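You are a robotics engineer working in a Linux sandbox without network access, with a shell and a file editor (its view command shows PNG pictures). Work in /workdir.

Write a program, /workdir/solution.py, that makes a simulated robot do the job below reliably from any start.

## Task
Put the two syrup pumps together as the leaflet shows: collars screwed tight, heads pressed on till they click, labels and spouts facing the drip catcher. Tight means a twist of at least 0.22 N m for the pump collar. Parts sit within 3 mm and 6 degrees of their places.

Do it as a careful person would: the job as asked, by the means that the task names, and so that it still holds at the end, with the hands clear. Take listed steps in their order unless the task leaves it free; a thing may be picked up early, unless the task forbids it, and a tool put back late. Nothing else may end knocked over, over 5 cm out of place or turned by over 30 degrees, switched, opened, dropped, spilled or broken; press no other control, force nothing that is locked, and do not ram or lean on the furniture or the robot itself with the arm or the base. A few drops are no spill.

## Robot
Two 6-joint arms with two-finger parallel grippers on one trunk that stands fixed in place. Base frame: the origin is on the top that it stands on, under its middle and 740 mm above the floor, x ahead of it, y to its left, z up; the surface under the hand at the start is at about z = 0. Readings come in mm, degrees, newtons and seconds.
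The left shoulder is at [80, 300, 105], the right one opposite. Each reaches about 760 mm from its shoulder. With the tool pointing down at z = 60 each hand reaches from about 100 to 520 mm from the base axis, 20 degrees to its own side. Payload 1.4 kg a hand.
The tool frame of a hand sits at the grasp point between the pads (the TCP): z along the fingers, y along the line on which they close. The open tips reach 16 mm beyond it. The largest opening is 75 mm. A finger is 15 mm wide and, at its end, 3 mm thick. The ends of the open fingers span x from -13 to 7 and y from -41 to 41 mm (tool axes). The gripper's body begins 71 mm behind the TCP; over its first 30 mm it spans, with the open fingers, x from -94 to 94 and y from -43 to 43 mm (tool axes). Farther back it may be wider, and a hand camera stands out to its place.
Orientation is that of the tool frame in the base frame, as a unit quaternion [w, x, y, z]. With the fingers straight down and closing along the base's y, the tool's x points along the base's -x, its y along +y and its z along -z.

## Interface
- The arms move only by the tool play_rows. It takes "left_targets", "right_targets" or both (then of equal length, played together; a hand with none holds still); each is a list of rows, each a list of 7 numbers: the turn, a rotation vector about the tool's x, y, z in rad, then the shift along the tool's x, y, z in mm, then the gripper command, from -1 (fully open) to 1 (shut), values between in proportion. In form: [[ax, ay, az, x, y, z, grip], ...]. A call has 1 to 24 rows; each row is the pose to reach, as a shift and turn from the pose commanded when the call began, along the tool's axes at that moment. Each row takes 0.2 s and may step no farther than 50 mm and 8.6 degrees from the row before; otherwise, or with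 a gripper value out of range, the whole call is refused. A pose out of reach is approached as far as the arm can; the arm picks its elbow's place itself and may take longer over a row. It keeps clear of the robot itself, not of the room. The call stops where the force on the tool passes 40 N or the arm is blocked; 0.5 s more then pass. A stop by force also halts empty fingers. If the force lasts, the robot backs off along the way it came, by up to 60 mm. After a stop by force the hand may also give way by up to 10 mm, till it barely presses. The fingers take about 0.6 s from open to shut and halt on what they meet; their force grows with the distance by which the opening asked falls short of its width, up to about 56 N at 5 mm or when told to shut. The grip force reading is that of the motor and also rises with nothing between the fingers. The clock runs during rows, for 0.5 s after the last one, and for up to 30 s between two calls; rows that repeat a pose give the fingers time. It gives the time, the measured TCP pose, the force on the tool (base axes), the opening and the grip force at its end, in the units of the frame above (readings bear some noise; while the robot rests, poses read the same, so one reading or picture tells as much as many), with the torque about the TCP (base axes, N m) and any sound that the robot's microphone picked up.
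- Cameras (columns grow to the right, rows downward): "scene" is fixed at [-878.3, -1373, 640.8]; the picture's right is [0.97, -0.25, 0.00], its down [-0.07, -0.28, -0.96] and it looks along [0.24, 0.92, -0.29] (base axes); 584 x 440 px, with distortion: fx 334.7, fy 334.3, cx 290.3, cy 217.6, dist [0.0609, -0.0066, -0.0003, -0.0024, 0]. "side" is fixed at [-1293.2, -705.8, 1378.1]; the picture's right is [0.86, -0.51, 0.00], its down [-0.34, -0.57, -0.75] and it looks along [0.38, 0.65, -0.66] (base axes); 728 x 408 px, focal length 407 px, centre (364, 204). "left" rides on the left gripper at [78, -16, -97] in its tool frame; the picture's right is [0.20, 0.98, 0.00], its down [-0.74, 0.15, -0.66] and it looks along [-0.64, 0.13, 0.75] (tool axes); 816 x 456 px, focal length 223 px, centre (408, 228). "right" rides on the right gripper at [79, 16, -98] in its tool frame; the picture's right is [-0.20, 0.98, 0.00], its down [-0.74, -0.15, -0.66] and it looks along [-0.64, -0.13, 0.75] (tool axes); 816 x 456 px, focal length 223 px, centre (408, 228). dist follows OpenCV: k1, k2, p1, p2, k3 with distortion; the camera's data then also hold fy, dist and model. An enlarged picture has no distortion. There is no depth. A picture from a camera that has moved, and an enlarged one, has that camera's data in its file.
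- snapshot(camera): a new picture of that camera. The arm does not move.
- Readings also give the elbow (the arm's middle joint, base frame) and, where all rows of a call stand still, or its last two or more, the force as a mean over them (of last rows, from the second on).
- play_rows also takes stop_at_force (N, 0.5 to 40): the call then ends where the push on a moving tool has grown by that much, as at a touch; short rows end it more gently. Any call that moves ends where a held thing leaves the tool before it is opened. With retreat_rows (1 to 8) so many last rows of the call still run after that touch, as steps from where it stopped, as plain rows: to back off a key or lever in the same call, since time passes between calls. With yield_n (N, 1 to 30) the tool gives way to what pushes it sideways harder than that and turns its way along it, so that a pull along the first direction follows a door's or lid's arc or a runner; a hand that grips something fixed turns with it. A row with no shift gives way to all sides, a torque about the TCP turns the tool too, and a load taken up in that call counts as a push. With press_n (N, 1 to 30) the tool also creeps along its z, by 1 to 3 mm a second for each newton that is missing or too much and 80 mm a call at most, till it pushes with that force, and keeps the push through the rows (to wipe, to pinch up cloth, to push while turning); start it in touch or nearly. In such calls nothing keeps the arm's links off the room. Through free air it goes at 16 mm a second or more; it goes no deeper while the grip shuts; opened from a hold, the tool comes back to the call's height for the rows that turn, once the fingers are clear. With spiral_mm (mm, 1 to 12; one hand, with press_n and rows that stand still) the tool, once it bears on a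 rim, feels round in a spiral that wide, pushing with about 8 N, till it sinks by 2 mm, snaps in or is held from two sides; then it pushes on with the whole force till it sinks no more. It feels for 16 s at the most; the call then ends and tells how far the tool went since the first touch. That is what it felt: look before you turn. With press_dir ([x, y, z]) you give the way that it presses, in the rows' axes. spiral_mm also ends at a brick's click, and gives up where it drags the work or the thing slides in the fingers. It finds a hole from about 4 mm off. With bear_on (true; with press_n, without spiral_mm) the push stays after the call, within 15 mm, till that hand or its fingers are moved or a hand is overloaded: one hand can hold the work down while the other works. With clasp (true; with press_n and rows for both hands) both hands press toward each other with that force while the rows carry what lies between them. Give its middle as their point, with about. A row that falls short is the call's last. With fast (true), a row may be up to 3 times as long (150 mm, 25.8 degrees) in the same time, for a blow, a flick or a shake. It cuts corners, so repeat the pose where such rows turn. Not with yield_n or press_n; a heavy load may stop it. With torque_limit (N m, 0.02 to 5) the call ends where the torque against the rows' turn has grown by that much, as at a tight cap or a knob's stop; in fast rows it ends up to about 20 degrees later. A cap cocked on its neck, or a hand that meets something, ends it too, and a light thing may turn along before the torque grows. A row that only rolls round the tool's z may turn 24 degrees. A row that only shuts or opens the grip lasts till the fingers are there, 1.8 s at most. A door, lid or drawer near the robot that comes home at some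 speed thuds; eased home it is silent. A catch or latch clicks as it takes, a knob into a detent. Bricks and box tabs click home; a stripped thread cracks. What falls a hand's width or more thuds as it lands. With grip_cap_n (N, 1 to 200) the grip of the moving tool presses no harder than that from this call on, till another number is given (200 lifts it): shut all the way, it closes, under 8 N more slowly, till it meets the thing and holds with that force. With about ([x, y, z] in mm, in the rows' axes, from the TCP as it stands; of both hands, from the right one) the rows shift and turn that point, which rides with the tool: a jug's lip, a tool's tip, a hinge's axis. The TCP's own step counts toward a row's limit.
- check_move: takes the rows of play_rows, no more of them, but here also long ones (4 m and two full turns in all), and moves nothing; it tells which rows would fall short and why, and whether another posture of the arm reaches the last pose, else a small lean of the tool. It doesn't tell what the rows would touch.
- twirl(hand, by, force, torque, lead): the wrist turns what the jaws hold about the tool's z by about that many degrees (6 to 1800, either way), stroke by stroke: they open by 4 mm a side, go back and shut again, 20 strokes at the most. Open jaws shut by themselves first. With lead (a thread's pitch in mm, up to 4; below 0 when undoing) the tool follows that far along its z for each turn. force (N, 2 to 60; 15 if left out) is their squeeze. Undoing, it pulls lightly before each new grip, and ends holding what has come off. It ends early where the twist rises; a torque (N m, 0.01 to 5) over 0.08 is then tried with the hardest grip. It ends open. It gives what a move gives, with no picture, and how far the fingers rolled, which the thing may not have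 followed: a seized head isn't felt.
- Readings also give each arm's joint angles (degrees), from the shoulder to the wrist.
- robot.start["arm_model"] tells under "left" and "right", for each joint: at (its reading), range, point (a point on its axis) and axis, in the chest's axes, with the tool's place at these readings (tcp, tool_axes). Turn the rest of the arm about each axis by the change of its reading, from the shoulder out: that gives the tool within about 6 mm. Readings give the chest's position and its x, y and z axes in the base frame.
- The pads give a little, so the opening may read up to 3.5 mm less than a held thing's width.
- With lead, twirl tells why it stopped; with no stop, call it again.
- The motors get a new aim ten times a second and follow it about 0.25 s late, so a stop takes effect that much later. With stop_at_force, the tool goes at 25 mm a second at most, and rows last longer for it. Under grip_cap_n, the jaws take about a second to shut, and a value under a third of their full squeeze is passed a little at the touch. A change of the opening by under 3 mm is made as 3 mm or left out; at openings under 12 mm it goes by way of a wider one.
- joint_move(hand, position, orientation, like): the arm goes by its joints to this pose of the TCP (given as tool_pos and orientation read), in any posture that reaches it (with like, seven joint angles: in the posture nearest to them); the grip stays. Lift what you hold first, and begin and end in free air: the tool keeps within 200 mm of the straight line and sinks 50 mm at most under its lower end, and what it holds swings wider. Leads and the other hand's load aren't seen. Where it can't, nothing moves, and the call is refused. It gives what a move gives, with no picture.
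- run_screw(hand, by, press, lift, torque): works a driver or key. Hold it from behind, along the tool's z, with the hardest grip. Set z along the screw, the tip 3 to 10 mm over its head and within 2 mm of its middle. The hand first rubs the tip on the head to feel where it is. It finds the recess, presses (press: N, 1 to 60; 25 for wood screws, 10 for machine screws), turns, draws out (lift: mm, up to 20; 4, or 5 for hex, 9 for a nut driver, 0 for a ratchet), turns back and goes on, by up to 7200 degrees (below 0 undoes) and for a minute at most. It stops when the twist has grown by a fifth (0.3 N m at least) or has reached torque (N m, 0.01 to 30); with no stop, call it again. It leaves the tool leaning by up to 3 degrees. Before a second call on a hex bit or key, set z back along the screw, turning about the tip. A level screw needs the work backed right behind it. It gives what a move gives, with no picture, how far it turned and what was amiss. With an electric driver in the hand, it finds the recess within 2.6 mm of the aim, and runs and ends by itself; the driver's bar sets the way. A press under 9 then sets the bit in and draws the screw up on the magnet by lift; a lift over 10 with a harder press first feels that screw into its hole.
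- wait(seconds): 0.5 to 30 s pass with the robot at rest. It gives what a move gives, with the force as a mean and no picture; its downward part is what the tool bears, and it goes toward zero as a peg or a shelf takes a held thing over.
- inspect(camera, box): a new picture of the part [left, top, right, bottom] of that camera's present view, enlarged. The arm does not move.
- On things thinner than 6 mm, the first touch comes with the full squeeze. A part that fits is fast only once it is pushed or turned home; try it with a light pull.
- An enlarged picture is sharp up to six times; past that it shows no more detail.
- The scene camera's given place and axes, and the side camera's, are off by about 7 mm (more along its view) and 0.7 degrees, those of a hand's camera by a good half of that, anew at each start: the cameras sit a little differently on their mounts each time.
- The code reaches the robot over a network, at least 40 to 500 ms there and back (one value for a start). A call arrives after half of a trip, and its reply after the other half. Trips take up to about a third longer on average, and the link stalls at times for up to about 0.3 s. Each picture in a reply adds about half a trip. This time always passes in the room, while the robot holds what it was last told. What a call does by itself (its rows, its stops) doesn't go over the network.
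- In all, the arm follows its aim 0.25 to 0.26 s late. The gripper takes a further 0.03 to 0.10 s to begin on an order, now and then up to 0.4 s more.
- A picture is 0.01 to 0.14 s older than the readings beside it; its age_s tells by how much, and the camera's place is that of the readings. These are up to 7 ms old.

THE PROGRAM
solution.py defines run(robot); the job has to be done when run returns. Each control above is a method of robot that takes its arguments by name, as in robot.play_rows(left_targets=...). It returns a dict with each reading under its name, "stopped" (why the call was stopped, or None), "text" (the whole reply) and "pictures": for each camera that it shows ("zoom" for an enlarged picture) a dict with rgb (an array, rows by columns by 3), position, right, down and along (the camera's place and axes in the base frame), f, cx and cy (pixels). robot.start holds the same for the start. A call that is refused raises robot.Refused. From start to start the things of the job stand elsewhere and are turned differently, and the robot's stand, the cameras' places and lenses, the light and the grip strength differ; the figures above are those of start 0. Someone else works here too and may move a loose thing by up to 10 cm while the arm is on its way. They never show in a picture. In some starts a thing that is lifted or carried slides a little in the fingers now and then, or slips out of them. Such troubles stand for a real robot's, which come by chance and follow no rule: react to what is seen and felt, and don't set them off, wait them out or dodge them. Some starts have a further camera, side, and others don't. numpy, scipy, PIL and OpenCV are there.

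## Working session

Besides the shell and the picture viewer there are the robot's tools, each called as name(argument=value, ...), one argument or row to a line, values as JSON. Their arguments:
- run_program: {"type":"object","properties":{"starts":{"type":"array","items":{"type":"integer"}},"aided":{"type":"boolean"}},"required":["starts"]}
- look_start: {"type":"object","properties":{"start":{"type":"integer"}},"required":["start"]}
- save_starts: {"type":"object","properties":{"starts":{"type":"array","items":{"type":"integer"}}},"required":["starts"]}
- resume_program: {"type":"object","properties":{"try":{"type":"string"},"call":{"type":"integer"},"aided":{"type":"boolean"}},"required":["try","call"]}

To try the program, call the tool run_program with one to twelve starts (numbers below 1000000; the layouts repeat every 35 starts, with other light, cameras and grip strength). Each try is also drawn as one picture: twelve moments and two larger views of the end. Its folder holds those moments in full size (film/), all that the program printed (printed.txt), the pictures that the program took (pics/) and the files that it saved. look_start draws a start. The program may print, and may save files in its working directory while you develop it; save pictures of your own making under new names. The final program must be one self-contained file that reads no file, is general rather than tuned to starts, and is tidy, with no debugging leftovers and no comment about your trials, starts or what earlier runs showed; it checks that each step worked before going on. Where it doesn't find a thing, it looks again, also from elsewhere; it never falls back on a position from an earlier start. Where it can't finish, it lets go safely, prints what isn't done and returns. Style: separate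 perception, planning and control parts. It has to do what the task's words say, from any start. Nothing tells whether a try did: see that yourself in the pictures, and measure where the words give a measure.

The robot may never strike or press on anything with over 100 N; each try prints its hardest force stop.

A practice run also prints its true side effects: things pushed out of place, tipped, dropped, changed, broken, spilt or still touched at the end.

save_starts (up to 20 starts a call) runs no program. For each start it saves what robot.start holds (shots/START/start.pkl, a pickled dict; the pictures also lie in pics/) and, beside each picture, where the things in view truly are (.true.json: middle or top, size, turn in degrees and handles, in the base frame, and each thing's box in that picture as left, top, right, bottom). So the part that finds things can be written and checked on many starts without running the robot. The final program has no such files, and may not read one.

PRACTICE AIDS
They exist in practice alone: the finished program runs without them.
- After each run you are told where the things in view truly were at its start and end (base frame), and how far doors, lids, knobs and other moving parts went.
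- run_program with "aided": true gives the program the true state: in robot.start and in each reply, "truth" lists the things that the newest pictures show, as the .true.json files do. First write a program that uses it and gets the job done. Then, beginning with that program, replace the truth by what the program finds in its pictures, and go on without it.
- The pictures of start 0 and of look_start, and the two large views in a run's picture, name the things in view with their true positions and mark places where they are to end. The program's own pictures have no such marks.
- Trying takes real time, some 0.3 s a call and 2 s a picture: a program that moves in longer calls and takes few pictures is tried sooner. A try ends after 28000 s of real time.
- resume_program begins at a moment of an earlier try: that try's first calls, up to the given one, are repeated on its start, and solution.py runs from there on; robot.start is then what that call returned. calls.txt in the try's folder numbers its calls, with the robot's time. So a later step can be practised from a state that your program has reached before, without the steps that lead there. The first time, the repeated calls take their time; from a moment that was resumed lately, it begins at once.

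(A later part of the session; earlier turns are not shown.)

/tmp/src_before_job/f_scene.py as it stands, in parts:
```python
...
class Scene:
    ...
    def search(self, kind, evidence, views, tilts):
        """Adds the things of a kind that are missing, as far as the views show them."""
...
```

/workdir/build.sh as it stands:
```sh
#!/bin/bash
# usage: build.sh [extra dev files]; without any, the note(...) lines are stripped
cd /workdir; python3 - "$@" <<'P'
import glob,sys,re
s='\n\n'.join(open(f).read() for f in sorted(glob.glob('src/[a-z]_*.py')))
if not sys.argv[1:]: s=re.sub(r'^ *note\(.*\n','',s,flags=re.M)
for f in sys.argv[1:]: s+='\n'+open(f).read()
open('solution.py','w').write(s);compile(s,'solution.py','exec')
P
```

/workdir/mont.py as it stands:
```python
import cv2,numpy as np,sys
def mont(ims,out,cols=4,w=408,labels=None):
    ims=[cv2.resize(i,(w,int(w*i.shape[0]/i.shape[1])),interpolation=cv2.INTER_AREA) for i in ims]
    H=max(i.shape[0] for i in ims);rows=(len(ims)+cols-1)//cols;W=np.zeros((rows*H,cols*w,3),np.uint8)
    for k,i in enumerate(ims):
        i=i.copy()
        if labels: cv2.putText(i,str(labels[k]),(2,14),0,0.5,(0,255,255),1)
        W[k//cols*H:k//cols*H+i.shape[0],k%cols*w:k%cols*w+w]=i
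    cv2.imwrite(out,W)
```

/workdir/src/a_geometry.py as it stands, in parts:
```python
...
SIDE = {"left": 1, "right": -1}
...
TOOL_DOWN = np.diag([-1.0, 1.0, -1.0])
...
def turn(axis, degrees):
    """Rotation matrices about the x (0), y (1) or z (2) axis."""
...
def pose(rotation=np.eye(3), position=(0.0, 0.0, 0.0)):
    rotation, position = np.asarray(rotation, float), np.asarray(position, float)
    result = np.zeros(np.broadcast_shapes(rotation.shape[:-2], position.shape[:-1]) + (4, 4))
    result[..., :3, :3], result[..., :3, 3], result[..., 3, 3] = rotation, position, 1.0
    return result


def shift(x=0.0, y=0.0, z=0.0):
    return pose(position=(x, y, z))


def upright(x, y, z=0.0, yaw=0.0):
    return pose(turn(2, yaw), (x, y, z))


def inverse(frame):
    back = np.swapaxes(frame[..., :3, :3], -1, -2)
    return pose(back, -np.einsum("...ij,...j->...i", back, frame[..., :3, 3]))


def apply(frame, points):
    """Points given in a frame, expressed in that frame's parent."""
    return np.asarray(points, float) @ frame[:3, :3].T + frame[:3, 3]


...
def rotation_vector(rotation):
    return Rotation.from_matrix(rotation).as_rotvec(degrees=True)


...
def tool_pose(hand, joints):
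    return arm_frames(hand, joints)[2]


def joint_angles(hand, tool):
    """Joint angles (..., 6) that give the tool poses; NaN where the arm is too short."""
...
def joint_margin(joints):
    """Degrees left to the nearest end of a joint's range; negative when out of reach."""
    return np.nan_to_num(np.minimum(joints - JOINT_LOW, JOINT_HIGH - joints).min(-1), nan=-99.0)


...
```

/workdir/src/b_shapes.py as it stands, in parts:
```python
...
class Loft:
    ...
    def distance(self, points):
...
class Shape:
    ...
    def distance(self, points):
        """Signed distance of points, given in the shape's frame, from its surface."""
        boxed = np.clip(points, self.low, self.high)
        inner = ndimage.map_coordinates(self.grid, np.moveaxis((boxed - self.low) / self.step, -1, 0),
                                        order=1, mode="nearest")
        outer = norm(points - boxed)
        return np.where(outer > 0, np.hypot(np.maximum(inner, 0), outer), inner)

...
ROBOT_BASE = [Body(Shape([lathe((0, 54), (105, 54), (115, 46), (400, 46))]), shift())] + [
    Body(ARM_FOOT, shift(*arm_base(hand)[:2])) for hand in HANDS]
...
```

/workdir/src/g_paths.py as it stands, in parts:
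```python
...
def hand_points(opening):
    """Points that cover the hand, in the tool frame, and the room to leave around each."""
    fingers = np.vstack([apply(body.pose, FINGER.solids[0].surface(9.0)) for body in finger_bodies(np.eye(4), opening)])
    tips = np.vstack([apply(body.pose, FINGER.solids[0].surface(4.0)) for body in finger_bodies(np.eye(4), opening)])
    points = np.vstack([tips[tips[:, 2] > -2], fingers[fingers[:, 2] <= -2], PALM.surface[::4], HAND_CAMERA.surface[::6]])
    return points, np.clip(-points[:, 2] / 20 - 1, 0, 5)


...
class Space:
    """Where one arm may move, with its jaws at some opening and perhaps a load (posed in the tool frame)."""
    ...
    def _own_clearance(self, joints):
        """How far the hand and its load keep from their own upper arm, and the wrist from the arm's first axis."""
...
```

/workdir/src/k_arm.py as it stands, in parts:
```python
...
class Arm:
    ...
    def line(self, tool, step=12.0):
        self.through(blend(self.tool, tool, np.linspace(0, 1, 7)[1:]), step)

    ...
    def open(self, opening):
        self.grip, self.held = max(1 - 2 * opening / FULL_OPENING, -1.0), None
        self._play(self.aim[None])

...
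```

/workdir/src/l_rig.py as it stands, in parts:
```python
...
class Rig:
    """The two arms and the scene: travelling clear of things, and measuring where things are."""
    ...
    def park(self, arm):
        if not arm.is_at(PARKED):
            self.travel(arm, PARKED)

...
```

```bash
cd /workdir && python3 - <<'P'
import pickle,numpy as np,glob,re,collections
np.set_printoptions(precision=1,suppress=True,linewidth=170)
for run in sorted(glob.glob('runs/018_start*')):
    L=pickle.load(open(f'{run}/log.pkl','rb'))
    for n,name,kw,d in L:
        ex=[l for l in d.get('text','').split('\n') if 'reach' in l or 'short' in l or 'clear' in l]
        if ex and name=='play_rows':
            h='left' if 'left_targets' in kw else 'right'
            print(run[-7:],n,np.array(d[h+'_tool_pos']),np.delete(d[h+'_joint angles'],2),ex[0][:200])
P
```

```text
start35 232 [107.1 174.2  63.8] [  76.1  -11.9  130.9   81.7   80.9 -105.5] left hand out of reach, approached as far as the arm can: row 3 (row 3: the arm would meet the robot's body; short by 8.0 mm and 0.0 degrees)
start35 891 [ 17.4 153.2  57.7] [76.7 37.3 87.9 48.9 47.1 89.1] right hand out of reach, approached as far as the arm can: row 3 (row 3: the arm would meet the robot's body; short by 4.0 mm and 0.0 degrees)
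start35 901 [ 50.2 145.7  57.7] [ 46.4   6.1 137.5  69.6  57.7  41.2] left hand out of reach, approached as far as the arm can: row 2 (row 2: the arm would meet the robot's body; short by 7.0 mm and 0.0 degrees)
start35 907 [ 21.  169.6  75.1] [155.6  -4.1 138.1  75.4 116.9 -44.4] left hand out of reach, approached as far as the arm can: row 1 (row 1: the arm would meet the robot's body; short by 8.0 mm and 0.0 degrees)
start35 913 [ 13.7 174.6  75.8] [126.  -26.8 136.   77.9 116.9  98.9] left hand out of reach, approached as far as the arm can: row 1 (row 1: the arm would meet the robot's body; short by 9.0 mm and 1.0 degrees)
start35 918 [ 68.4 163.8  76. ] [ 63.4 -26.9 137.2  77.7  57.3 -99.5] left hand out of reach, approached as far as the arm can: row 1 (row 1: the arm would meet the robot's body; short by 9.0 mm and 1.0 degrees)
start35 932 [ 31.5 157.4  58.9] [ 80.2  33.3  84.2  51.6  37.2 -85. ] right hand out of reach, approached as far as the arm can: row 3 (row 3: the arm would meet the robot's body; short by 9.0 mm and 0.0 degrees)
start35 943 [ 21.7 156.8  65.4] [79.1 44.4 67.4 68.7 58.2 74.8] right hand out of reach, approached as far as the arm can: row 2 (row 2: the arm would meet the robot's body; short by 9.0 mm and 0.0 degrees)
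start44 458 [ 93.1 175.6  44.7] [ 78.   28.2  93.8  28.5  55.5 -49. ] right hand out of reach, approached as far as the arm can: row 4 (row 4: the arm would meet the robot's body; short by 5.0 mm and 0.0 degrees)
start45 1094 [118.4 397.6  74.6] [-68.6  -5.3 128.2  77.   86.8  12.2] left hand out of reach, approached as far as the arm can: row 2 (row 2: the arm would meet the robot's body; short by 6.0 mm and 0.0 degrees)
start45 1098 [114.1 397.4  76.8] [-74.2  -6.4 128.8  77.6  85.5  16.5] left hand out of reach, approached as far as the arm can: row 2 (row 2: the arm would meet the robot's body; short by 10.0 mm and 0.0 degrees)
start45 1102 [115.3 396.8  75.8] [-74.   -6.4 129.   77.4  85.4  17.2] left hand out of reach, approached as far as the arm can: row 2 (row 2: the arm would meet the robot's body; short by 9.0 mm and 0.0 degrees)
start45 1106 [123.9 400.2  64.1] [-64.    7.3 124.3  78.7  87.3   7.3] left hand out of reach, approached as far as the arm can: row 3 (row 3: the arm would meet the robot's body; short by 8.0 mm and 0.0 degrees)
start45 1111 [114.4 397.8  77.2] [-74.2  -6.4 128.6  77.6  85.3  15.9] left hand out of reach, approached as far as the arm can: row 2 (row 2: the arm would meet the robot's body; short by 11.0 mm and 0.0 degrees)
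start45 1115 [119.1 405.   70.1] [-70.9   6.  123.8  79.7  85.3  10.2] left hand out of reach, approached as far as the arm can: row 2 (row 2: the arm would meet the robot's body; short by 6.0 mm and 0.0 degrees)
start45 1119 [122.3 401.5  65.3] [-64.8   7.5 123.9  79.1  87.1   6.5] left hand out of reach, approached as far as the arm can: row 3 (row 3: the arm would meet the robot's body; short by 10.0 mm and 0.0 degrees)
```

```bash
cd /workdir && cat src/b_shapes.py; cat dev.py
```

```text
# ======================================================================================
# Geometry: shapes
# ======================================================================================


class Loft:
    """A solid whose cross-sections along z are rounded rectangles.

    A section is (z, half length, half width, corner radius, middle x, middle y).
    """

    def __init__(self, sections, frame=np.eye(4)):
        self.sections, self.frame = np.array(sorted(map(tuple, sections)), float), frame

    def section_at(self, z):
        return [np.interp(z, self.sections[:, 0], column) for column in self.sections.T[1:]]

    def distance(self, points):
        x, y, z = np.moveaxis(apply(inverse(self.frame), points), -1, 0)
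        half_x, half_y, radius, middle_x, middle_y = self.section_at(z)

        def corner(a, b):
            return np.hypot(np.maximum(a, 0), np.maximum(b, 0)) + np.minimum(np.maximum(a, b), 0)

        flat = corner(np.abs(x - middle_x) - half_x + radius, np.abs(y - middle_y) - half_y + radius) - radius
        return corner(flat, np.maximum(self.sections[0, 0] - z, z - self.sections[-1, 0]))

    def corners(self, z):
        """Middles of the four corner arcs at a height, and their radius."""
        half_x, half_y, radius, middle_x, middle_y = self.section_at(z)
        reach = np.array([[1, 1], [-1, 1], [-1, -1], [1, -1]]) * (half_x - radius, half_y - radius)
        return np.column_stack([reach + (middle_x, middle_y), np.full(4, z)]), radius

    def outline(self, z):
        middles, radius = self.corners(z)
        angles = np.radians(np.linspace(0, 90, 13) + 90 * np.arange(4)[:, None])
        arcs = middles[:, None] + radius * np.stack([np.cos(angles), np.sin(angles), 0 * angles], -1)
        return apply(self.frame, np.vstack([*arcs, arcs[0, :1]]))

    def creases(self):
        """The heights at which the outline is a sharp edge."""
        steps = np.diff(self.sections[:, :3], axis=0)
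        slopes = np.degrees(np.arctan2(steps[:, 1:], steps[:, :1]))
        return self.sections[np.r_[True, np.abs(np.diff(slopes, axis=0)).max(1) > 30, True], 0]

    def ribs(self):
        """The lengthwise edges, each as a cone: its two ends and their radii."""
        found = []
        for low, high in zip(self.sections[:-1, 0], self.sections[1:, 0]):
            (starts, start_radius), (ends, end_radius) = self.corners(low), self.corners(high)
            found += [(*apply(self.frame, a), *apply(self.frame, b), start_radius, end_radius)
                      for a, b in zip(starts, ends)]
        return sorted(set(found))

    def surface(self, spacing):
        low, high = self.sections[[0, -1], 0]
        levels = np.linspace(low, high, int((high - low) / spacing) + 2)
        points = [along_line(self.outline(z), spacing)[0] for z in levels]
        for rim in points[0], points[-1]:
            middle, rings = rim.mean(0), int(norm(rim - rim.mean(0)).max() / spacing) + 1
            points += [middle + (rim[::rings // (k + 1)] - middle) * k / rings for k in range(rings)]
        return np.vstack(points + [self.outline(z)[6::13] for z in (low, high)])


def along_line(line, spacing):
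    """Evenly spaced points on a polyline, and its direction at each."""
    steps = np.diff(line, axis=0)
    lengths = np.concatenate([[0], np.cumsum(norm(steps))])
    count = max(int(lengths[-1] / spacing), 1)
    at = (np.arange(count) + 0.5) / count * lengths[-1]
    index = np.clip(np.searchsorted(lengths, at) - 1, 0, len(steps) - 1)
    return line[index] + unit(steps[index]) * (at - lengths[index])[:, None], unit(steps[index])


def lathe(*profile, frame=np.eye(4)):
    """A round solid from (z, radius) pairs."""
    return Loft([(z, radius, radius, radius, 0, 0) for z, radius in profile], frame)


def slab(*layers, radius=0.0, frame=np.eye(4)):
    """A block from (z, (least x, most x), (least y, most y)) layers."""
    return Loft([(z, (x[1] - x[0]) / 2, (y[1] - y[0]) / 2, radius, sum(x) / 2, sum(y) / 2)
                 for z, x, y in layers], frame)


def box(x, y, z, radius=0.0):
    return slab((z[0], x, y), (z[1], x, y), radius=radius)


def rod(start, end, radius):
    way = np.subtract(end, start, dtype=float)
    return lathe((0, radius), (norm(way), radius),
                 frame=pose(Rotation.align_vectors([way], [UP])[0].as_matrix(), start))


def patch(corner, first_side, second_side):
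    """The outline of a printed rectangle."""
    return np.add(corner, np.array([[0, 0], [1, 0], [1, 1], [0, 1], [0, 0]]) @ np.array([first_side, second_side]))


class Shape:
    """The form of one kind of thing: solids less hollows, and the edges that pictures show of it."""

    def __init__(self, solids, hollows=(), marks=()):
        self.solids, self.hollows, self.marks = solids, hollows, marks
        outlines = np.vstack([solid.outline(z) for solid in solids for z in solid.sections[:, 0]])
        self.low, self.high = outlines.min(0), outlines.max(0)
        self.middle, self.radius = (self.low + self.high) / 2, norm(self.high - self.low) / 2
        self.step = max(0.6, (np.prod(self.high - self.low) / 4e5) ** (1 / 3))

    def exact_distance(self, points):
        solid = np.min([solid.distance(points) for solid in self.solids], 0)
        return np.max([solid] + [-hollow.distance(points) for hollow in self.hollows], 0)

    @cached_property
    def grid(self):
        axes = [np.arange(low, high + self.step, self.step) for low, high in zip(self.low, self.high)]
        return self.exact_distance(np.stack(np.meshgrid(*axes, indexing="ij"), -1)).astype(np.float32)

    def distance(self, points):
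        """Signed distance of points, given in the shape's frame, from its surface."""
        boxed = np.clip(points, self.low, self.high)
        inner = ndimage.map_coordinates(self.grid, np.moveaxis((boxed - self.low) / self.step, -1, 0),
                                        order=1, mode="nearest")
        outer = norm(points - boxed)
        return np.where(outer > 0, np.hypot(np.maximum(inner, 0), outer), inner)

    def blocks(self, points, eye, margin):
        """Which points are hidden from the eye by the shape, grown by the margin."""
        way = eye - points + 1e-9
        ends = np.stack([(self.low - margin - points) / way, (self.high + margin - points) / way])
        first, last = np.maximum(ends.min(0).max(1), 0), np.minimum(ends.max(0).min(1), 1)
        hidden, crossing = np.zeros(len(points), bool), first < last
        share = first[crossing, None] + (last - first)[crossing, None] * np.linspace(0, 1, 36 if self.radius < 100 else 60) ** 1.4
        probes = points[crossing, None] + share[..., None] * way[crossing, None]
        hidden[crossing] = self.distance(probes).min(1, initial=np.inf) < margin
        return hidden

    @cached_property
    def fixed_edges(self):
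        """Points a millimetre apart on the outlines and marks, and their directions."""
        lines = [solid.outline(z) for solid in self.solids for z in solid.creases()]
        lines += [hollow.outline(z) for hollow in self.hollows for z in hollow.sections[:, 0]]
        points, ways = (np.vstack(part) for part in zip(*(along_line(line, 1.0) for line in (*lines, *self.marks))))
        on_surface = np.abs(self.exact_distance(points)) < 0.35
        return points[on_surface], ways[on_surface]

    @cached_property
    def ribs(self):
        return np.array([rib for solid in self.solids for rib in solid.ribs()])

    def edges(self, eye, spacing):
        """Points on the edges and on the contours as seen from the eye, and their directions."""
        start, end, radii = self.ribs[:, :3], self.ribs[:, 3:6], self.ribs[:, 6:]
        length, axis = norm(end - start), unit(end - start)
        height = ((eye - start) * axis).sum(1)
        outward = eye - start - height[:, None] * axis
        cosine = (radii[:, 0] + (radii[:, 1] - radii[:, 0]) * height / length) / norm(outward)
        stride = max(int(round(spacing)), 1)
        found = [(self.fixed_edges[0][::stride], self.fixed_edges[1][::stride])]
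        for k in np.flatnonzero(np.abs(cosine) < 1):
            sideways = np.sqrt(1 - cosine[k] ** 2) * np.cross(axis[k], unit(outward[k]))
            for side in (1, -1) if radii[k].any() else (0,):
                normal = cosine[k] * unit(outward[k]) + side * sideways
                found.append(along_line(np.array([start[k], end[k]]) + np.outer(radii[k], normal), stride))
        return np.vstack([part[0] for part in found]), np.vstack([part[1] for part in found])

    @cached_property
    def skins(self):
        """For each solid, points that cover its outside."""
        spacing = np.clip(self.radius / 9, 4.0, 12.0)
        skins = [solid.surface(spacing) for solid in self.solids]
        return [skin[np.unique(np.round(skin / spacing * 3), axis=0, return_index=True)[1]] for skin in skins]

    @cached_property
    def surface(self):
        points = np.vstack(self.skins)
        return points[np.abs(self.exact_distance(points)) < 0.5]


@dataclass(eq=False)
class Body:
    """A shape at a place."""
    shape: Shape
    pose: np.ndarray

    @property
    def middle(self):
        return apply(self.pose, self.shape.middle)

    @property
    def points(self):
        return apply(self.pose, self.shape.surface)

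    @property
    def bounds(self):
        reach = np.abs(self.pose[:3, :3]) @ (self.shape.high - self.shape.low) / 2
        return self.middle - reach, self.middle + reach

    def distance(self, points):
        return self.shape.distance(apply(inverse(self.pose), points))

    def hides(self, points, eye, margin):
        back = inverse(self.pose)
        return self.shape.blocks(apply(back, points), apply(back, eye), margin)


def span(half, middle=0.0):
    return middle - half, middle + half


SOCKET_X, SOCKET_Y, STAND_FLOOR, STAND_TOP, TRAY_Y, TRAY_RIM = 46.0, 30.1, 8.0, 48.0, -31.7, 15.0
JAR_TOP, BARREL_SEAT, BARREL_TOP, BORE_FLOOR = 134.0, 118.0, 133.0, 65.0
SPRING_TOP, PLUNGER_TOP, COLLAR_TOP, HEAD_TOP, CATCHER_TOP = 30.0, 75.0, 31.0, 27.0, 17.0
DRAINER_FLOOR, DRAINER_SOCKET_X = 8.0, -28.0
LABEL = patch((-20, -28, 58), (40, 0, 0), (0, 0, 34))
TRAY_WALL = ((STAND_FLOOR, 4), (10.5, 4), (TRAY_RIM, 2))

JAR = Shape([Loft([(1, 27.9, 27.9, 9.1, 0, 0), (111, 27.9, 27.9, 9.1, 0, 0), (119, 25.6, 25.6, 9.1, 0, 0)]),
             lathe((119, 16.3), (JAR_TOP, 16.3))],
            [lathe((5, 11.7), (131, 11.7), (JAR_TOP, 13.75), (JAR_TOP + 9, 13.75))])
SHAPES = {
    "stand": Shape(
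        [box(span(87.3), span(65.4), (0, 7), radius=1.5),
         slab(*[(z, span(85.2), (-64.2, wall - 64.2)) for z, wall in TRAY_WALL]),
         slab(*[(z, (-85.2, wall - 85.2), (-64.2, -3)) for z, wall in TRAY_WALL]),
         slab(*[(z, (85.2 - wall, 85.2), (-64.2, -3)) for z, wall in TRAY_WALL])]
        + [box(span(33, x), span(33, SOCKET_Y), (STAND_FLOOR, STAND_TOP)) for x in (-SOCKET_X, SOCKET_X)],
        [slab(*[(z, span(half, x), span(half, SOCKET_Y))
                for z, half in ((STAND_FLOOR, 28.8), (43, 28.8), (STAND_TOP, 31.2), (60, 31.2))])
         for x in (-SOCKET_X, SOCKET_X)],
        [patch((x - 23, SOCKET_Y - 33, 28.8), (46, 0, 0), (0, 0, 12)) for x in (-SOCKET_X, SOCKET_X)]),
    "catcher": Shape([box(span(79.3), span(26.5), (0, 16.4), radius=2)],
                     marks=[np.array([[x - 2.6, y, 16.7], [x + 2.6, y, 16.7]])
                            for x in np.linspace(-69.4, 69.4, 16) for y in (-22.3, 22.3)]
                     + [np.array([[x, -22, 16.7], [x, 22, 16.7]]) for x in (-72, 72)]),
    "brown jar": JAR,
    "honey jar": JAR,
    "barrel": Shape([lathe((0, 2.8), (3, 4), (52, 4), (63, 11.05), (BARREL_SEAT, 11.05)),
                     lathe((BARREL_SEAT, 16.2), (121, 16.2)), lathe((121, 11.5), (BARREL_TOP, 11.5))],
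                    [lathe((BORE_FLOOR, 8.25), (130.3, 8.25), (BARREL_TOP, 10.05), (BARREL_TOP + 9, 10.05))]),
    "spring": Shape([lathe((0, 6.8), (29, 6.8))], [lathe((-9, 5.7), (29, 5.7), (38, 5.7))]),
    "plunger": Shape([lathe((0, 7.9), (19.4, 7.9)), lathe((19.4, 4.05), (73.1, 4.05), (PLUNGER_TOP, 2.8))]),
    "collar": Shape([lathe((0, 21), (29, 21), (COLLAR_TOP, 19.05))],
                    [lathe((-9, 17), (0, 17), (27, 17)), lathe((20, 4.9), (COLLAR_TOP, 4.9), (40, 4.9))]),
    "head": Shape([lathe((0, 9.05), (15, 9.05)), lathe((15, 14.05), (25, 14.05), (HEAD_TOP, 12.05)),
                   rod((0, 0, 20.6), (0, -49.9, 18), 3.55), rod((0, -49.9, 18), (0, -55.3, 11), 3.55)],
                  [lathe((-9, 4.3), (0, 4.3), (12, 4.3))]),
    "drainer": Shape([box(span(110), span(30), (0, DRAINER_FLOOR)),
                      lathe((DRAINER_FLOOR, 4), (14, 4), (19, 1.8), frame=shift(-84)),
                      lathe((DRAINER_FLOOR, 12.4), (24, 12.4), frame=shift(DRAINER_SOCKET_X)),
                      lathe((DRAINER_FLOOR, 12), (18, 12), frame=shift(28)),
                      lathe((DRAINER_FLOOR, 8.3), (48, 8.3), frame=shift(84))],
                     [lathe((DRAINER_FLOOR, 9.2), (24, 9.2), (40, 9.2), frame=shift(x)) for x in (DRAINER_SOCKET_X, 28)]),
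    "leaflet": Shape([slab((3, span(210), (-97, -91)), (265, span(210), (53, 59))), box(span(210), span(96), (0, 3))]),
}

FINGER = Shape([slab((16, (-13, 7), (0, 3)), (-55, (-94, 8), (0, 21)), (-71, (-94, 8), (0, 21)))])
PALM = Shape([box((-88, 2), span(50), (-100, -71)), lathe((-195, 30), (-95, 30), frame=shift(-44))])
HAND_CAMERA = Shape([box((72, 102), span(32), (-124, -92)), rod((-15, 0, -122), (80, 0, -112), 8)])
LINK_RADII = (38.0, 45.0, 36.0)
LINKS = [Shape([lathe((-radius / 2, radius), (length + radius / 2, radius))])
         for length, radius in zip((UPPER_ARM, np.hypot(*FOREARM), WRIST_DROP), LINK_RADII)]
ARM_FOOT = Shape([lathe((0, 46), (140, 46)), box(span(38), span(102), (0, 3))])
ROBOT_BASE = [Body(Shape([lathe((0, 54), (105, 54), (115, 46), (400, 46))]), shift())] + [
    Body(ARM_FOOT, shift(*arm_base(hand)[:2])) for hand in HANDS]


def finger_bodies(tool, opening):
    return [Body(FINGER, tool @ pose(np.diag([1.0, side, 1.0]), (0, side * opening / 2, 0))) for side in (1, -1)]


def hand_bodies(tool, opening):
    return finger_bodies(tool, opening) + [Body(PALM, tool)]


def link_bodies(hand, joints):
    points, axes, _ = arm_frames(hand, joints)
    ways = unit(np.diff(points[1:5], axis=0))
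    return [Body(link, pose(np.column_stack([np.cross(axes[1], way), axes[1], way]), start))
            for link, start, way in zip(LINKS, points[1:4], ways)]


def arm_bodies(hand, joints, tool, opening):
    return hand_bodies(tool, opening) + [Body(HAND_CAMERA, tool)] + link_bodies(hand, joints)
import glob,pickle,sys,os,time,json
for _f in sorted(glob.glob('/workdir/src/[a-z]_*.py')): exec(compile(open(_f).read(),_f,'exec'))
np.set_printoptions(precision=2,suppress=True,linewidth=170)
from mont import mont
def unquat(q): return Rotation.from_quat([q[1],q[2],q[3],q[0]]).as_matrix()
def old_views(run):
    L=pickle.load(open(f'runs/{run}/log.pkl','rb'));V=[];play={h:0 for h in HANDS};last={h:0.4 for h in HANDS}
    for e in L:
        if e['kind']=='play':
            h=e['hand'];q=e['r'][h+'_joint angles'][0];play[h]=np.clip(play[h]-(q-last[h])/0.1,-1,1);last[h]=q;continue
        h=e['hand'];p=list(e['r']['pics'].values())[0]
        T=pose(Rotation.from_matrix(np.c_[p['right'],p['down'],p['along']]).as_matrix(),p['position'])
        v=View(h,cv2.imread(f"runs/{run}/im{e['n']:04d}.png")[...,::-1].copy(),p['f'],np.array([p['cx'],p['cy']])-0.5,joint_angles(h,T@inverse(CAMERA_MOUNT[h])),play[h],75.,T)
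        v.n=e['n'];v.kind=e['kind'];V.append(v)
    return V
def cal_views(run):
    D,M=pickle.load(open(f'pics/cal_{run}.pkl','rb'));V=[]
    for d in D:
        v=View(d['hand'],d['rgb'],d['focal'],d['centre'],d['joints'],d['play'],75.,d['camera']);v.mount=ArmModel(v.hand,M[v.hand]).mount();v.n=d['n'];v.kind=d['kind'];v.good=d['good'];V.append(v)
    return V
def truth0(run):
    L=pickle.load(open(f'runs/{run}/log.pkl','rb'));out={}
    for e in L:
        for t in e['r'].get('truth',[]): out[(t['name'],tuple(t['centre']))]=t
    return list(out.values())
def rectify(v,O,ex,ey,xr,yr,s=8,grid=10,gain=1.6):
    X,Y=np.meshgrid(np.arange(xr[0],xr[1],1/s),np.arange(yr[1],yr[0],-1/s));P=np.array(O)+X[...,None]*ex+Y[...,None]*ey
    uv,_=v.project(P);im=cv2.convertScaleAbs(cv2.remap(v.rgb,uv.astype('f4'),None,cv2.INTER_CUBIC)[...,::-1].copy(),alpha=gain)
    for x in range(int(np.ceil(xr[0]/grid))*grid,int(xr[1]),grid):
        for y in range(int(np.ceil(yr[0]/grid))*grid,int(yr[1])+1,grid): cv2.circle(im,(int((x-xr[0])*s),int((yr[1]-y)*s)),1,(0,255,0) if x and y else (0,0,255),-1)
    return im
def best_views(V,X,n=6,rad=0,key=None):
    c=[]
    for v in V:
        uv,d=v.project(np.array(X,float));r=rad*v.focal/max(d,1)
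        if v.kind=='zoom' and v.good and v.inside(uv,d,r+2): c.append((key(v) if key else -v.focal/d,v))
    return [v for _,v in sorted(c,key=lambda a:a[0])[:n]]
def draw(im,v,body,col=(0,255,0),others=(),sp=1,rad=0):
    eye=v.camera[:3,3];P,_=body.shape.edges(apply(inverse(body.pose),eye),sp);P=apply(body.pose,P)
    h=body.hides(P,eye,-0.35)
    for o in others: h|=o.hides(P,eye,0)
    uv,d=v.project(P[~h])
    for u in uv[v.inside(uv,d)]:
        if rad: cv2.circle(im,(int(round(u[0])),int(round(u[1]))),rad,col,-1)
        else: im[int(round(u[1])),int(round(u[0]))]=col
    return im
def bgr(v,gain=1.4): return cv2.convertScaleAbs(v.rgb[...,::-1].copy(),alpha=gain)
KIND={'syrup stand':'stand','drip catcher':'catcher','brown sugar jar':'brown jar','honey jar':'honey jar','pump barrel':'barrel','pump spring':'spring','pump plunger':'plunger','pump collar':'collar','pump head':'head','parts drainer':'drainer'}
def truth_body(t):
    k=KIND.get(t['name'])
    if k is None: return None,None
    S=SHAPES[k];R=turn(2,t['yaw'])@turn(0,t['tilt'])
    return k,Body(S,pose(R,np.array(t['centre'])-R@S.middle))
def crop(im,v,b,pad=1.15,size=300):
    uv,d=v.project(apply(b.pose,b.shape.surface));lo,hi=uv.min(0),uv.max(0);c=(lo+hi)/2;r=max((hi-lo).max()/2*pad,12)
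    s=size/2/r;Mx=np.array([[s,0,size/2-c[0]*s],[0,s,size/2-c[1]*s]]);return Mx
def overlay(v,b,others=(),size=300,gain=1.5,pad=1.15):
    Mx=crop(None,v,b,pad,size);im=cv2.warpAffine(bgr(v,gain),Mx,(size,size),flags=cv2.INTER_CUBIC)
    P,px,_,_=visible_edges(v,b,others,250)
    for u in px@Mx[:,:2].T+Mx[:,2]:
        if 0<=u[0]<size-1 and 0<=u[1]<size-1: im[int(round(u[1])),int(round(u[0]))]=(0,255,0)
    return im
def survey_views(run):
    V=[]
    for n,h,f,c,q,play,qo in pickle.load(open(f'runs/{run}/survey.pkl','rb')):
        m=ArmModel(h);v=View(h,cv2.imread(f'runs/{run}/im{n:04d}{h}.png')[...,::-1].copy(),f,c,q,play,75.,m.camera(q,play),m.mount());v.qo=qo;V.append(v)
    return V
def calibrated(run,redo=False):
    V=survey_views(run);p=f'pics/cal_{run}.pkl'
    if redo or not os.path.exists(p):
        c=Calibration();t=time.time()
        for v in V: c.add(v)
        r=c.solve();print(run,'miss %.2f'%r,len(c.pairs),sum(len(x[2]) for x in c.pairs),'%.1fs'%(time.time()-t));pickle.dump(([v.camera for v in V],{h:c.models[h].values for h in HANDS}),open(p,'wb'))
    C,M=pickle.load(open(p,'rb'));M={h:ArmModel(h,M[h]) for h in HANDS}
    for v,c in zip(V,C):
        v.camera=c;v.mount=M[v.hand].mount();o=OTHER[v.hand]
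        v.robot=ROBOT_BASE+link_bodies(v.hand,v.joints)+arm_bodies(o,v.qo,M[o].tool(v.qo),75)
    return V,M
def truths(run):
    out=[]
    for _,_,_,r in pickle.load(open(f'runs/{run}/log.pkl','rb')):
        for t in r.get('truth',[]):
            if not any(t['name']==o['name'] and norm(np.subtract(t['centre'],o['centre']))<5 for o in out): out.append(t)
    return out
RUNS=[f'008_start{s}' for s in (0,1,4,5,8,9,13,17)]
def aligned_truth(run):
    p=f'pics/al_{run}.pkl'
    if not os.path.exists(p):
        V,M=calibrated(run);B=[truth_body(t) for t in truths(run)];B=[(k,b) for k,b in B if k];a=[];c=[]
        for k,b in B:
            if k in('collar','head','catcher'):
                f=fit_pose(b,freedom([.3,.3,2],[8,8,2]),V);a.append(b.middle);c.append(apply(f.pose,b.shape.middle))
        a,c=np.array(a),np.array(c);a0,c0=a.mean(0),c.mean(0);u,w=(a-a0)[:,:2],(c-c0)[:,:2]
        R=turn(2,np.degrees(np.arctan2((u[:,0]*w[:,1]-u[:,1]*w[:,0]).sum(),(u*w).sum())));G=pose(R,c0-R@a0);print(run,'rigid residual',np.abs(apply(G,a)-c).max(0))
        pickle.dump((G,[(k,G@b.pose) for k,b in B]),open(p,'wb'))
    G,L=pickle.load(open(p,'rb'));return G,[(k,Body(SHAPES[k],T)) for k,T in L]
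def load_scene(run):
    T,H=pickle.load(open(f'pics/scene_{run}.pkl','rb'));S=Scene();S.things=[Thing(SHAPES[k],p,k) for k,p in T];S.clutter=Body(Relief(H,2*CELL),shift(*WORK_AREA[0]));return S
_ls=load_scene
def load_scene(run):
    S=_ls(run);p=np.array([t.middle[:2] for t in S.things if t.kind in HOLDS]);S.extent=np.array([[120,p[:,1].min()],[520,p[:,1].max()]]);return S
def load_fits(run):
    F=pickle.load(open(f'runs/{run}/fits.pkl','rb'))
    for f in F:
        f['V']=[]
        for d in f['views']:
            g=glob.glob(f"runs/{run}/im{d['n']:04d}*.png");g=[x for x in g if 'zoom' in x or d['hand'] in x][0]
            f['V'].append(lambda d=d,g=g:View(d['hand'],cv2.imread(g)[...,::-1].copy(),d['focal'],d['centre'],d['joints'],d['play'],d['opening'],d['camera'],d['mount']))
    return F
def fit_image(f,k=0,pose_=None,gain=1.5):
    v=f['V'][k]();b=Body(SHAPES[f['kind']],f['pose'] if pose_ is None else pose_);im=bgr(v,gain)
    P,px,_,_=visible_edges(v,b,[Body(SHAPES[k],p) for k,p in f['others'] if norm(p[:3,3]-b.pose[:3,3])<300],400)
    for u in px: cv2.circle(im,(int(round(u[0]*8)),int(round(u[1]*8))),9,(0,255,0),-1,cv2.LINE_AA,3)
    return im
def sheet(ims,cols=2,w=680,out='pics/a.png'):
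    ims=[cv2.resize(i,(w,int(w*456/816)),interpolation=cv2.INTER_AREA) for i in ims];ims+=[ims[0]*0]*(-len(ims)%cols)
    cv2.imwrite(out,np.vstack([np.hstack(ims[i:i+cols]) for i in range(0,len(ims),cols)]))
def view_of(run,d):
    g=[x for x in glob.glob(f"runs/{run}/im{d['n']:04d}*.png") if 'zoom' in x or d['hand'] in x][0]
    v=View(d['hand'],cv2.imread(g)[...,::-1].copy(),d['focal'],d['centre'],d['joints'],d['play'],d['opening'],d['camera'],d['mount']);v.n=d['n'];return v
def orbit(kind):
    out=[]
    for run in('013_start0','013_start9','013_start13'):
        st=pickle.load(open(f'runs/{run}/state_survey.pkl','rb'));O,_=pickle.load(open(f'runs/{run}/orbit.pkl','rb'))
        for i,(k,T,_) in enumerate(st['things']):
            if kind in k:
                vs=[view_of(run,z) for j,w,z in O if j==i];others=[Body(SHAPES[k2],T2) for j,(k2,T2,_) in enumerate(st['things']) if j!=i and 5<norm(T2[:3,3]-T[:3,3])<330]
                if len(vs)>2: out.append(dict(run=run,kind=k,pose=T,views=vs,others=others))
    return out
def upright_crop(v,b,size=(400,560),pad=1.08,gain=1.6):
    "re-rendered as by a level camera aimed at the body"
    z=unit(b.middle-v.eye);x=unit(np.cross(z,UP));R=np.c_[x,np.cross(z,x),z];P=(apply(b.pose,b.shape.surface)-v.eye)@R;u=P[:,:2]/P[:,2:]
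    f=min(np.array(size)/2/np.abs(u).max(0))/pad;K=np.array([[f,0,size[0]/2],[0,f,size[1]/2],[0,0,1]]);K0=np.array([[v.focal,0,v.centre[0]],[0,v.focal,v.centre[1]],[0,0,1]])
    H=K@R.T@v.camera[:3,:3]@np.linalg.inv(K0);return cv2.warpPerspective(bgr(v,gain),H,size,flags=cv2.INTER_CUBIC),H
def grid(ims,cols,out='pics/a.png'):
    ims=list(ims)+[ims[0]*0]*(-len(ims)%cols);cv2.imwrite(out,np.vstack([np.hstack(ims[i:i+cols]) for i in range(0,len(ims),cols)]))
def load_state(path):
    st=pickle.load(open(path,'rb'));S=Scene();S.things=[Thing(SHAPES[k],p,k,f) for k,p,f in st['things']];S.clutter=Body(Relief(np.float64(st['heights']),2*CELL),shift(*WORK_AREA[0]));S.extent=st['extent']
    return S,{h:ArmModel(h,v) for h,v in st['models'].items()},st
def lags(run):
    "per play call: n, hand, joints read, joints commanded, previous commanded, reply, kw"
    L=pickle.load(open(f'runs/{run}/log.pkl','rb'));rd=lambda r,h:pose(unquat(r[h+'_orientation']),r[h+'_tool_pos']);cmd={h:rd(L[0][3],h) for h in HANDS};out=[]
    for n,name,kw,r in L[1:]:
        for h in HANDS:
            if h+'_targets' in kw and name=='play_rows':
                row=np.array(kw[h+'_targets'][-1]);c0=cmd[h];cmd[h]=cmd[h]@small_motion(np.r_[np.degrees(row[:3]),row[3:6]]);T=rd(r,h)
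                out.append((n,h,joint_angles(h,T),joint_angles(h,cmd[h]),joint_angles(h,c0),r,kw))
                if r['stopped']: cmd[h]=T
    return out
```

```bash
cd /workdir && grep -l check_move exp*.py; cat exp7.py | head -60; ls runs; cat res.sh
```

```text
exp7.py
def run(robot):
    w,x,y,z=robot.start['right_orientation'];T0=pose(Rotation.from_quat([x,y,z,w]).as_matrix(),robot.start['right_tool_pos']);out=[]
    rng=np.random.default_rng(1)
    while len(out)<500:
        r,zz,az,pitch,roll=rng.uniform(45,190),rng.uniform(8,70),rng.uniform(-40,60),rng.uniform(-25,60),rng.uniform(-115,115)*rng.choice([0.3,1])
        T=shift(60,-300)@pose(turn(2,az))@shift(r,0,zz)@pose(turn(1,pitch)@turn(0,rng.uniform(-20,20))@TOOL_DOWN@turn(2,roll))
        q=joint_angles('right',T)
        if joint_margin(q)<1: continue
        P=np.array([blend(T0,moved(T,(0,0,60)),0.5),T]);S=inverse(T0)@P
        rows=np.c_[np.radians(rotation_vector(S[:,:3,:3])),S[:,:3,3],[-0.3,-0.3]]
        try: t=robot.check_move(right_targets=rows.tolist())['text']
        except robot.Refused as e: t='REFUSED '+str(e)
        out.append((T,q,t))
    _pk.dump(out,open('checks.pkl','wb'))
002_start1
003_start1
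004_start1
005_start1
006_start1
006_start6
007_start1
007_start6
008_start0
008_start1
008_start13
008_start17
008_start4
008_start5
008_start8
008_start9
009_start0
009_start35
010_start0
010_start1
010_start17
010_start5
011_start0
012_start0
013_start0
013_start13
013_start9
014_start9
015_start0
015_start1
015_start4
015_start8
016_start0
016_start1
016_start4
016_start8
017_start4
018_start35
018_start36
018_start37
018_start38
018_start39
018_start40
018_start41
018_start42
018_start43
018_start44
018_start45
018_start46
#!/bin/bash
# usage: res.sh run checkpoint [exp file]  -> builds solution.py that resumes there; prints the call number
cd /workdir; python3 - "$1" "$2" <<'P'
import sys,pickle,base64
b=open(f'runs/{sys.argv[1]}/state_{sys.argv[2]}.pkl','rb').read();open('/tmp/state.py','w').write('STATE=%r\n'%base64.b64encode(b).decode());print('call',pickle.loads(b)['n'])
P
./build.sh devlog.py /tmp/state.py $3
```

```bash
cd /workdir && python3 - <<'P'
import pickle,glob,collections,re
f=glob.glob('runs/*/checks.pkl');print(f)
C=pickle.load(open(f[0],'rb'))
c=collections.Counter(re.sub(r'[-\d.]+','#',t)[:260] for _,_,t in C)
for k,v in c.most_common(8): print(v,k)
P
```

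```text
['runs/014_start9/checks.pkl']
190 every row is in reach
131 right hand would fall short: row # (row #: the arm would meet the robot's body; short by # mm and # degrees; no clear posture reaches the last pose from here)
100 right hand would fall short: row # (row #: the arm would meet the robot's body; short by # mm and # degrees; no clear posture reaches the last pose from here; it does with the tool turned by [#, #, #] degrees about the base axes)
41 right hand would fall short: row #, # (row #: joint # at its end (# is at the shoulder); short by # mm and # degrees; another posture of the arm reaches the last pose)
18 right hand would fall short: row # (row #: joint # at its end (# is at the shoulder); short by # mm and # degrees; another posture of the arm reaches the last pose)
11 right hand would fall short: row #, # (row #: joint # at its end (# is at the shoulder); short by # mm and # degrees; no clear posture reaches the last pose from here)
8 right hand would fall short: row #, # (row #: joint # at its end (# is at the shoulder); short by # mm and # degrees; no clear posture reaches the last pose from here; it does with the tool turned by [#, #, #] degrees about the base axes)
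1 right hand would fall short: row # (row #: joint # at its end (# is at the shoulder); short by # mm and # degrees; no clear posture reaches the last pose from here)
```

View /workdir/start0/pics/000_side.png

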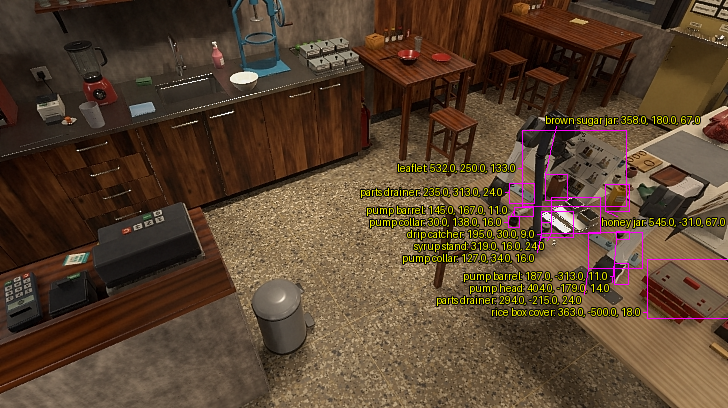

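```bash
cd /workdir && cat > exp8.py <<'P'
def run(robot):
    rig=Rig(robot);out=[];rng=np.random.default_rng(int(abs(robot.start['left_tool_pos'][0])*10))
    for hand,arm in rig.arms.items():
        arm.line(pose(turn(1,-25)@TOOL_DOWN,(340,300*SIDE[hand],235)),30.0);rig.park(arm)
    for opening in (75,45,22):
      for hand,arm in rig.arms.items():
        arm.open(opening);sp=Space(arm.model,[],opening);n=0;pts=hand_points(opening)[0]
        while n<190:
            T=upright(rng.uniform(-10,210),rng.uniform(-480,480),rng.uniform(8,45),rng.uniform(0,360))@pose(turn(1,rng.uniform(-55,55))@turn(0,rng.uniform(-8,8))@TOOL_DOWN)
            W=np.array([T@shift(z=-b) for b in (110,80,55,27,0)]);Q=joint_angles(hand,W)
            if joint_margin(Q).min()<2 or np.abs(np.diff(Q,axis=0)).max()>30: continue
            if sp._own_clearance(Q).min()<0: continue
            P=apply(T,pts);d=min(b.distance(P).min() for b in ROBOT_BASE)
            if P[:,2].min()<0 or not -5<d<75: continue
            S=inverse(arm.aim)@np.concatenate([tool_pose(hand,np.linspace(arm.joints,Q[0],9)[1:-1]),W])
            rows=np.c_[np.radians(rotation_vector(S[:,:3,:3])),S[:,:3,3],np.full(len(S),arm.grip)]
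            try: t=robot.check_move(**{hand+'_targets':rows.tolist()})['text']
            except robot.Refused as e: t='REFUSED '+str(e)
            out.append((hand,opening,T,t));n+=1
        _pk.dump(out,open('checks.pkl','wb'))
P
./build.sh devlog.py exp8.py
```

```text
(no output)
```

run_program(
  starts=[35,45],
  aided=true,
)

```text
start 35: the program ran to its end; ended at 238 s after 1150 calls; force stops 0; side effects: none; picture: runs/019_start35/film.png
truly, at the start (base frame, mm): syrup stand middle [319.0, 16.0, 24.0], turned -95.0 degrees; drip catcher middle [195.0, 30.0, 9.0], turned -90.0 degrees; brown sugar jar middle [358.0, 180.0, 67.0], turned 85.0 degrees; pump barrel middle [145.0, 167.0, 11.0], turned -90.0 degrees; pump spring middle [339.0, 267.0, 15.0], turned 7.0 degrees; honey jar middle [545.0, -31.0, 67.0], turned -38.0 degrees; pump barrel middle [187.0, -313.0, 11.0], turned 109.0 degrees; pump plunger middle [290.0, -187.0, 46.0], turned -83.0 degrees; pump collar middle [30.0, 138.0, 16.0], turned 128.0 degrees; pump head middle [270.0, 194.0, 14.0], turned -111.0 degrees; pump collar middle [127.0, 34.0, 16.0], turned -169.0 degrees; pump head middle [404.0, -179.0, 14.0], turned 84.0 degrees; leaflet middle [532.0, 250.0, 133.0], turned -89.0 degrees; parts drainer middle [294.0, -215.0, 24.0], turned -83.0 degrees; parts drainer middle [235.0, 313.0, 24.0], turned -84.0 degrees; rice box cover middle [363.0, -500.0, 18.0], turned -90.0 degrees
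truly, at the end (base frame, mm): syrup stand middle [319.0, 16.0, 24.0], turned -95.0 degrees; drip catcher middle [195.0, 30.0, 9.0], turned -90.0 degrees; brown sugar jar middle [358.0, 180.0, 67.0], turned 85.0 degrees; pump barrel middle [145.0, 167.0, 11.0], turned -90.0 degrees; pump spring middle [339.0, 267.0, 15.0], turned 7.0 degrees; honey jar middle [545.0, -31.0, 67.0], turned -38.0 degrees; pump barrel middle [187.0, -313.0, 11.0], turned 109.0 degrees; pump plunger middle [290.0, -187.0, 46.0], turned -83.0 degrees; pump collar middle [30.0, 138.0, 16.0], turned 128.0 degrees; pump head middle [270.0, 194.0, 14.0], turned -111.0 degrees; pump collar middle [127.0, 34.0, 16.0], turned -169.0 degrees; pump head middle [404.0, -179.0, 14.0], turned 84.0 degrees; long divider middle [231.0, -500.0, 24.0], turned -90.0 degrees; short divider middle [195.0, -500.0, 24.0], turned -90.0 degrees; short divider middle [159.0, -500.0, 24.0], turned -90.0 degrees; divider stand middle [195.0, -500.0, 9.0], turned -90.0 degrees

start 45: the program ran to its end; ended at 228 s after 1150 calls; force stops 0; side effects: none; picture: runs/019_start45/film.png
truly, at the start (base frame, mm): syrup stand middle [368.0, 78.0, 24.0], turned -87.0 degrees; drip catcher middle [134.0, 101.0, 9.0], turned 34.0 degrees; brown sugar jar middle [459.0, 264.0, 67.0], turned -101.0 degrees; pump barrel middle [340.0, 317.0, 15.0], turned -82.0 degrees; honey jar middle [397.0, -90.0, 67.0], turned 12.0 degrees; pump barrel middle [452.0, -223.0, 11.0], turned -28.0 degrees; pump spring middle [459.0, -95.0, 15.0], turned -30.0 degrees; pump collar middle [341.0, 461.0, 16.0], turned -162.0 degrees; pump head middle [122.0, 404.0, 14.0], turned 162.0 degrees; pump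 collar middle [588.0, -116.0, 16.0], turned 105.0 degrees; pump head middle [136.0, -58.0, 14.0], turned -131.0 degrees; parts drainer middle [282.0, 307.0, 24.0], turned -88.0 degrees; rice box cover middle [413.0, -450.0, 18.0], turned -90.0 degrees; parts drainer middle [281.0, -187.0, 24.0], turned -91.0 degrees; leaflet middle [606.0, 300.0, 133.0], turned -91.0 degrees; long divider middle [281.0, -450.0, 24.0], turned -90.0 degrees
truly, at the end (base frame, mm): syrup stand middle [368.0, 78.0, 24.0], turned -87.0 degrees; drip catcher middle [134.0, 101.0, 9.0], turned 34.0 degrees; brown sugar jar middle [459.0, 264.0, 67.0], turned -101.0 degrees; pump barrel middle [340.0, 317.0, 15.0], turned -82.0 degrees; honey jar middle [397.0, -90.0, 67.0], turned 12.0 degrees; pump barrel middle [452.0, -223.0, 11.0], turned -28.0 degrees; pump collar middle [341.0, 461.0, 16.0], turned -162.0 degrees; pump head middle [122.0, 404.0, 14.0], turned 162.0 degrees; pump collar middle [588.0, -116.0, 16.0], turned 105.0 degrees; pump head middle [136.0, -58.0, 14.0], turned -131.0 degrees; short divider middle [209.0, -450.0, 24.0], turned -90.0 degrees; short divider middle [245.0, -450.0, 24.0], turned -90.0 degrees; long divider middle [281.0, -450.0, 24.0], turned -90.0 degrees
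```

```bash
cd /workdir && cat > body1.py <<'P'
exec(open('dev.py').read())
import re,collections
C=[c for r in('019_start35','019_start45') for c in pickle.load(open(f'runs/{r}/checks.pkl','rb'))]
c=collections.Counter(re.sub(r'[-\d.]+','#',t)[:130].replace('left','H').replace('right','H') for *_,t in C)
for k,v in c.most_common(9): print(v,k)
D=[]
for h,o,T,t in C:
    if t.startswith('every'): D.append((h,o,T,0,0))
    elif "robot's body" in t:
        m=re.search(r'\(row (\d+): the arm would meet the robot.s body; short by ([\d.]+) mm',t)
        if m and int(m[1])>=9: D.append((h,o,T,int(m[1]),float(m[2])))
pickle.dump(D,open('pics/body.pkl','wb'));print(len(D),collections.Counter(d[3] for d in D))
print([t for *_,t in C if "body" in t][:3])
im=np.full((1000,560,3),255,np.uint8)
for h,o,T,r,s in D:
    p=apply(T,(-3,0,16));cv2.circle(im,(int(280-(p[0]-100)*2),int(500-p[1])),3,(0,0,255) if r else (0,160,0),-1 if h=='left' else 1)
cv2.imwrite('pics/a.png',cv2.rotate(im,cv2.ROTATE_90_CLOCKWISE))
P
python3 body1.py
```

```text
1540 every row is in reach
163 H hand would fall short: row # (row #: joint # at its end (# is at the shoulder); short by # mm and # degrees; another posture
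156 H hand would fall short: row # (row #: joint # at its end (# is at the shoulder); short by # mm and # degrees; another posture 
40 H hand would fall short: row # (row #: the arm would meet the robot's body; short by # mm and # degrees; no clear posture reac
34 H hand would fall short: row #, #, #, #, # (row #: the arm would meet the other arm; short by # mm and # degrees; no clear post
26 H hand would fall short: row #, # (row #: the arm would meet the robot's body; short by # mm and # degrees; no clear posture re
21 H hand would fall short: row # (row #: the arm would meet the robot's body; short by # mm and # degrees; no clear posture reach
21 H hand would fall short: row #, #, #, #, # (row #: the arm would meet the other arm; short by # mm and # degrees; no clear pos
20 H hand would fall short: row #, #, #, #, #, # (row #: joint # at its end (# is at the shoulder); short by # mm and # degrees; n
1661 Counter({0: 1540, 12: 62, 11: 43, 10: 11, 9: 5})
["left hand would fall short: row 11, 12 (row 11: the arm would meet the robot's body; short by 28.0 mm and 0.0 degrees; no clear posture reaches the last pose from here)", "left hand would fall short: row 12 (row 12: the arm would meet the robot's body; short by 22.0 mm and 0.0 degrees; no clear posture reaches the last pose from here; it does with the tool turned by [1.0, 13.0, -8.0] degrees about the base axes)", "left hand would fall short: row 8, 10, 11, 12 (row 8: the arm would meet the robot's body; short by 28.0 mm and 3.0 degrees; no clear posture reaches the last pose from here)"]
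```

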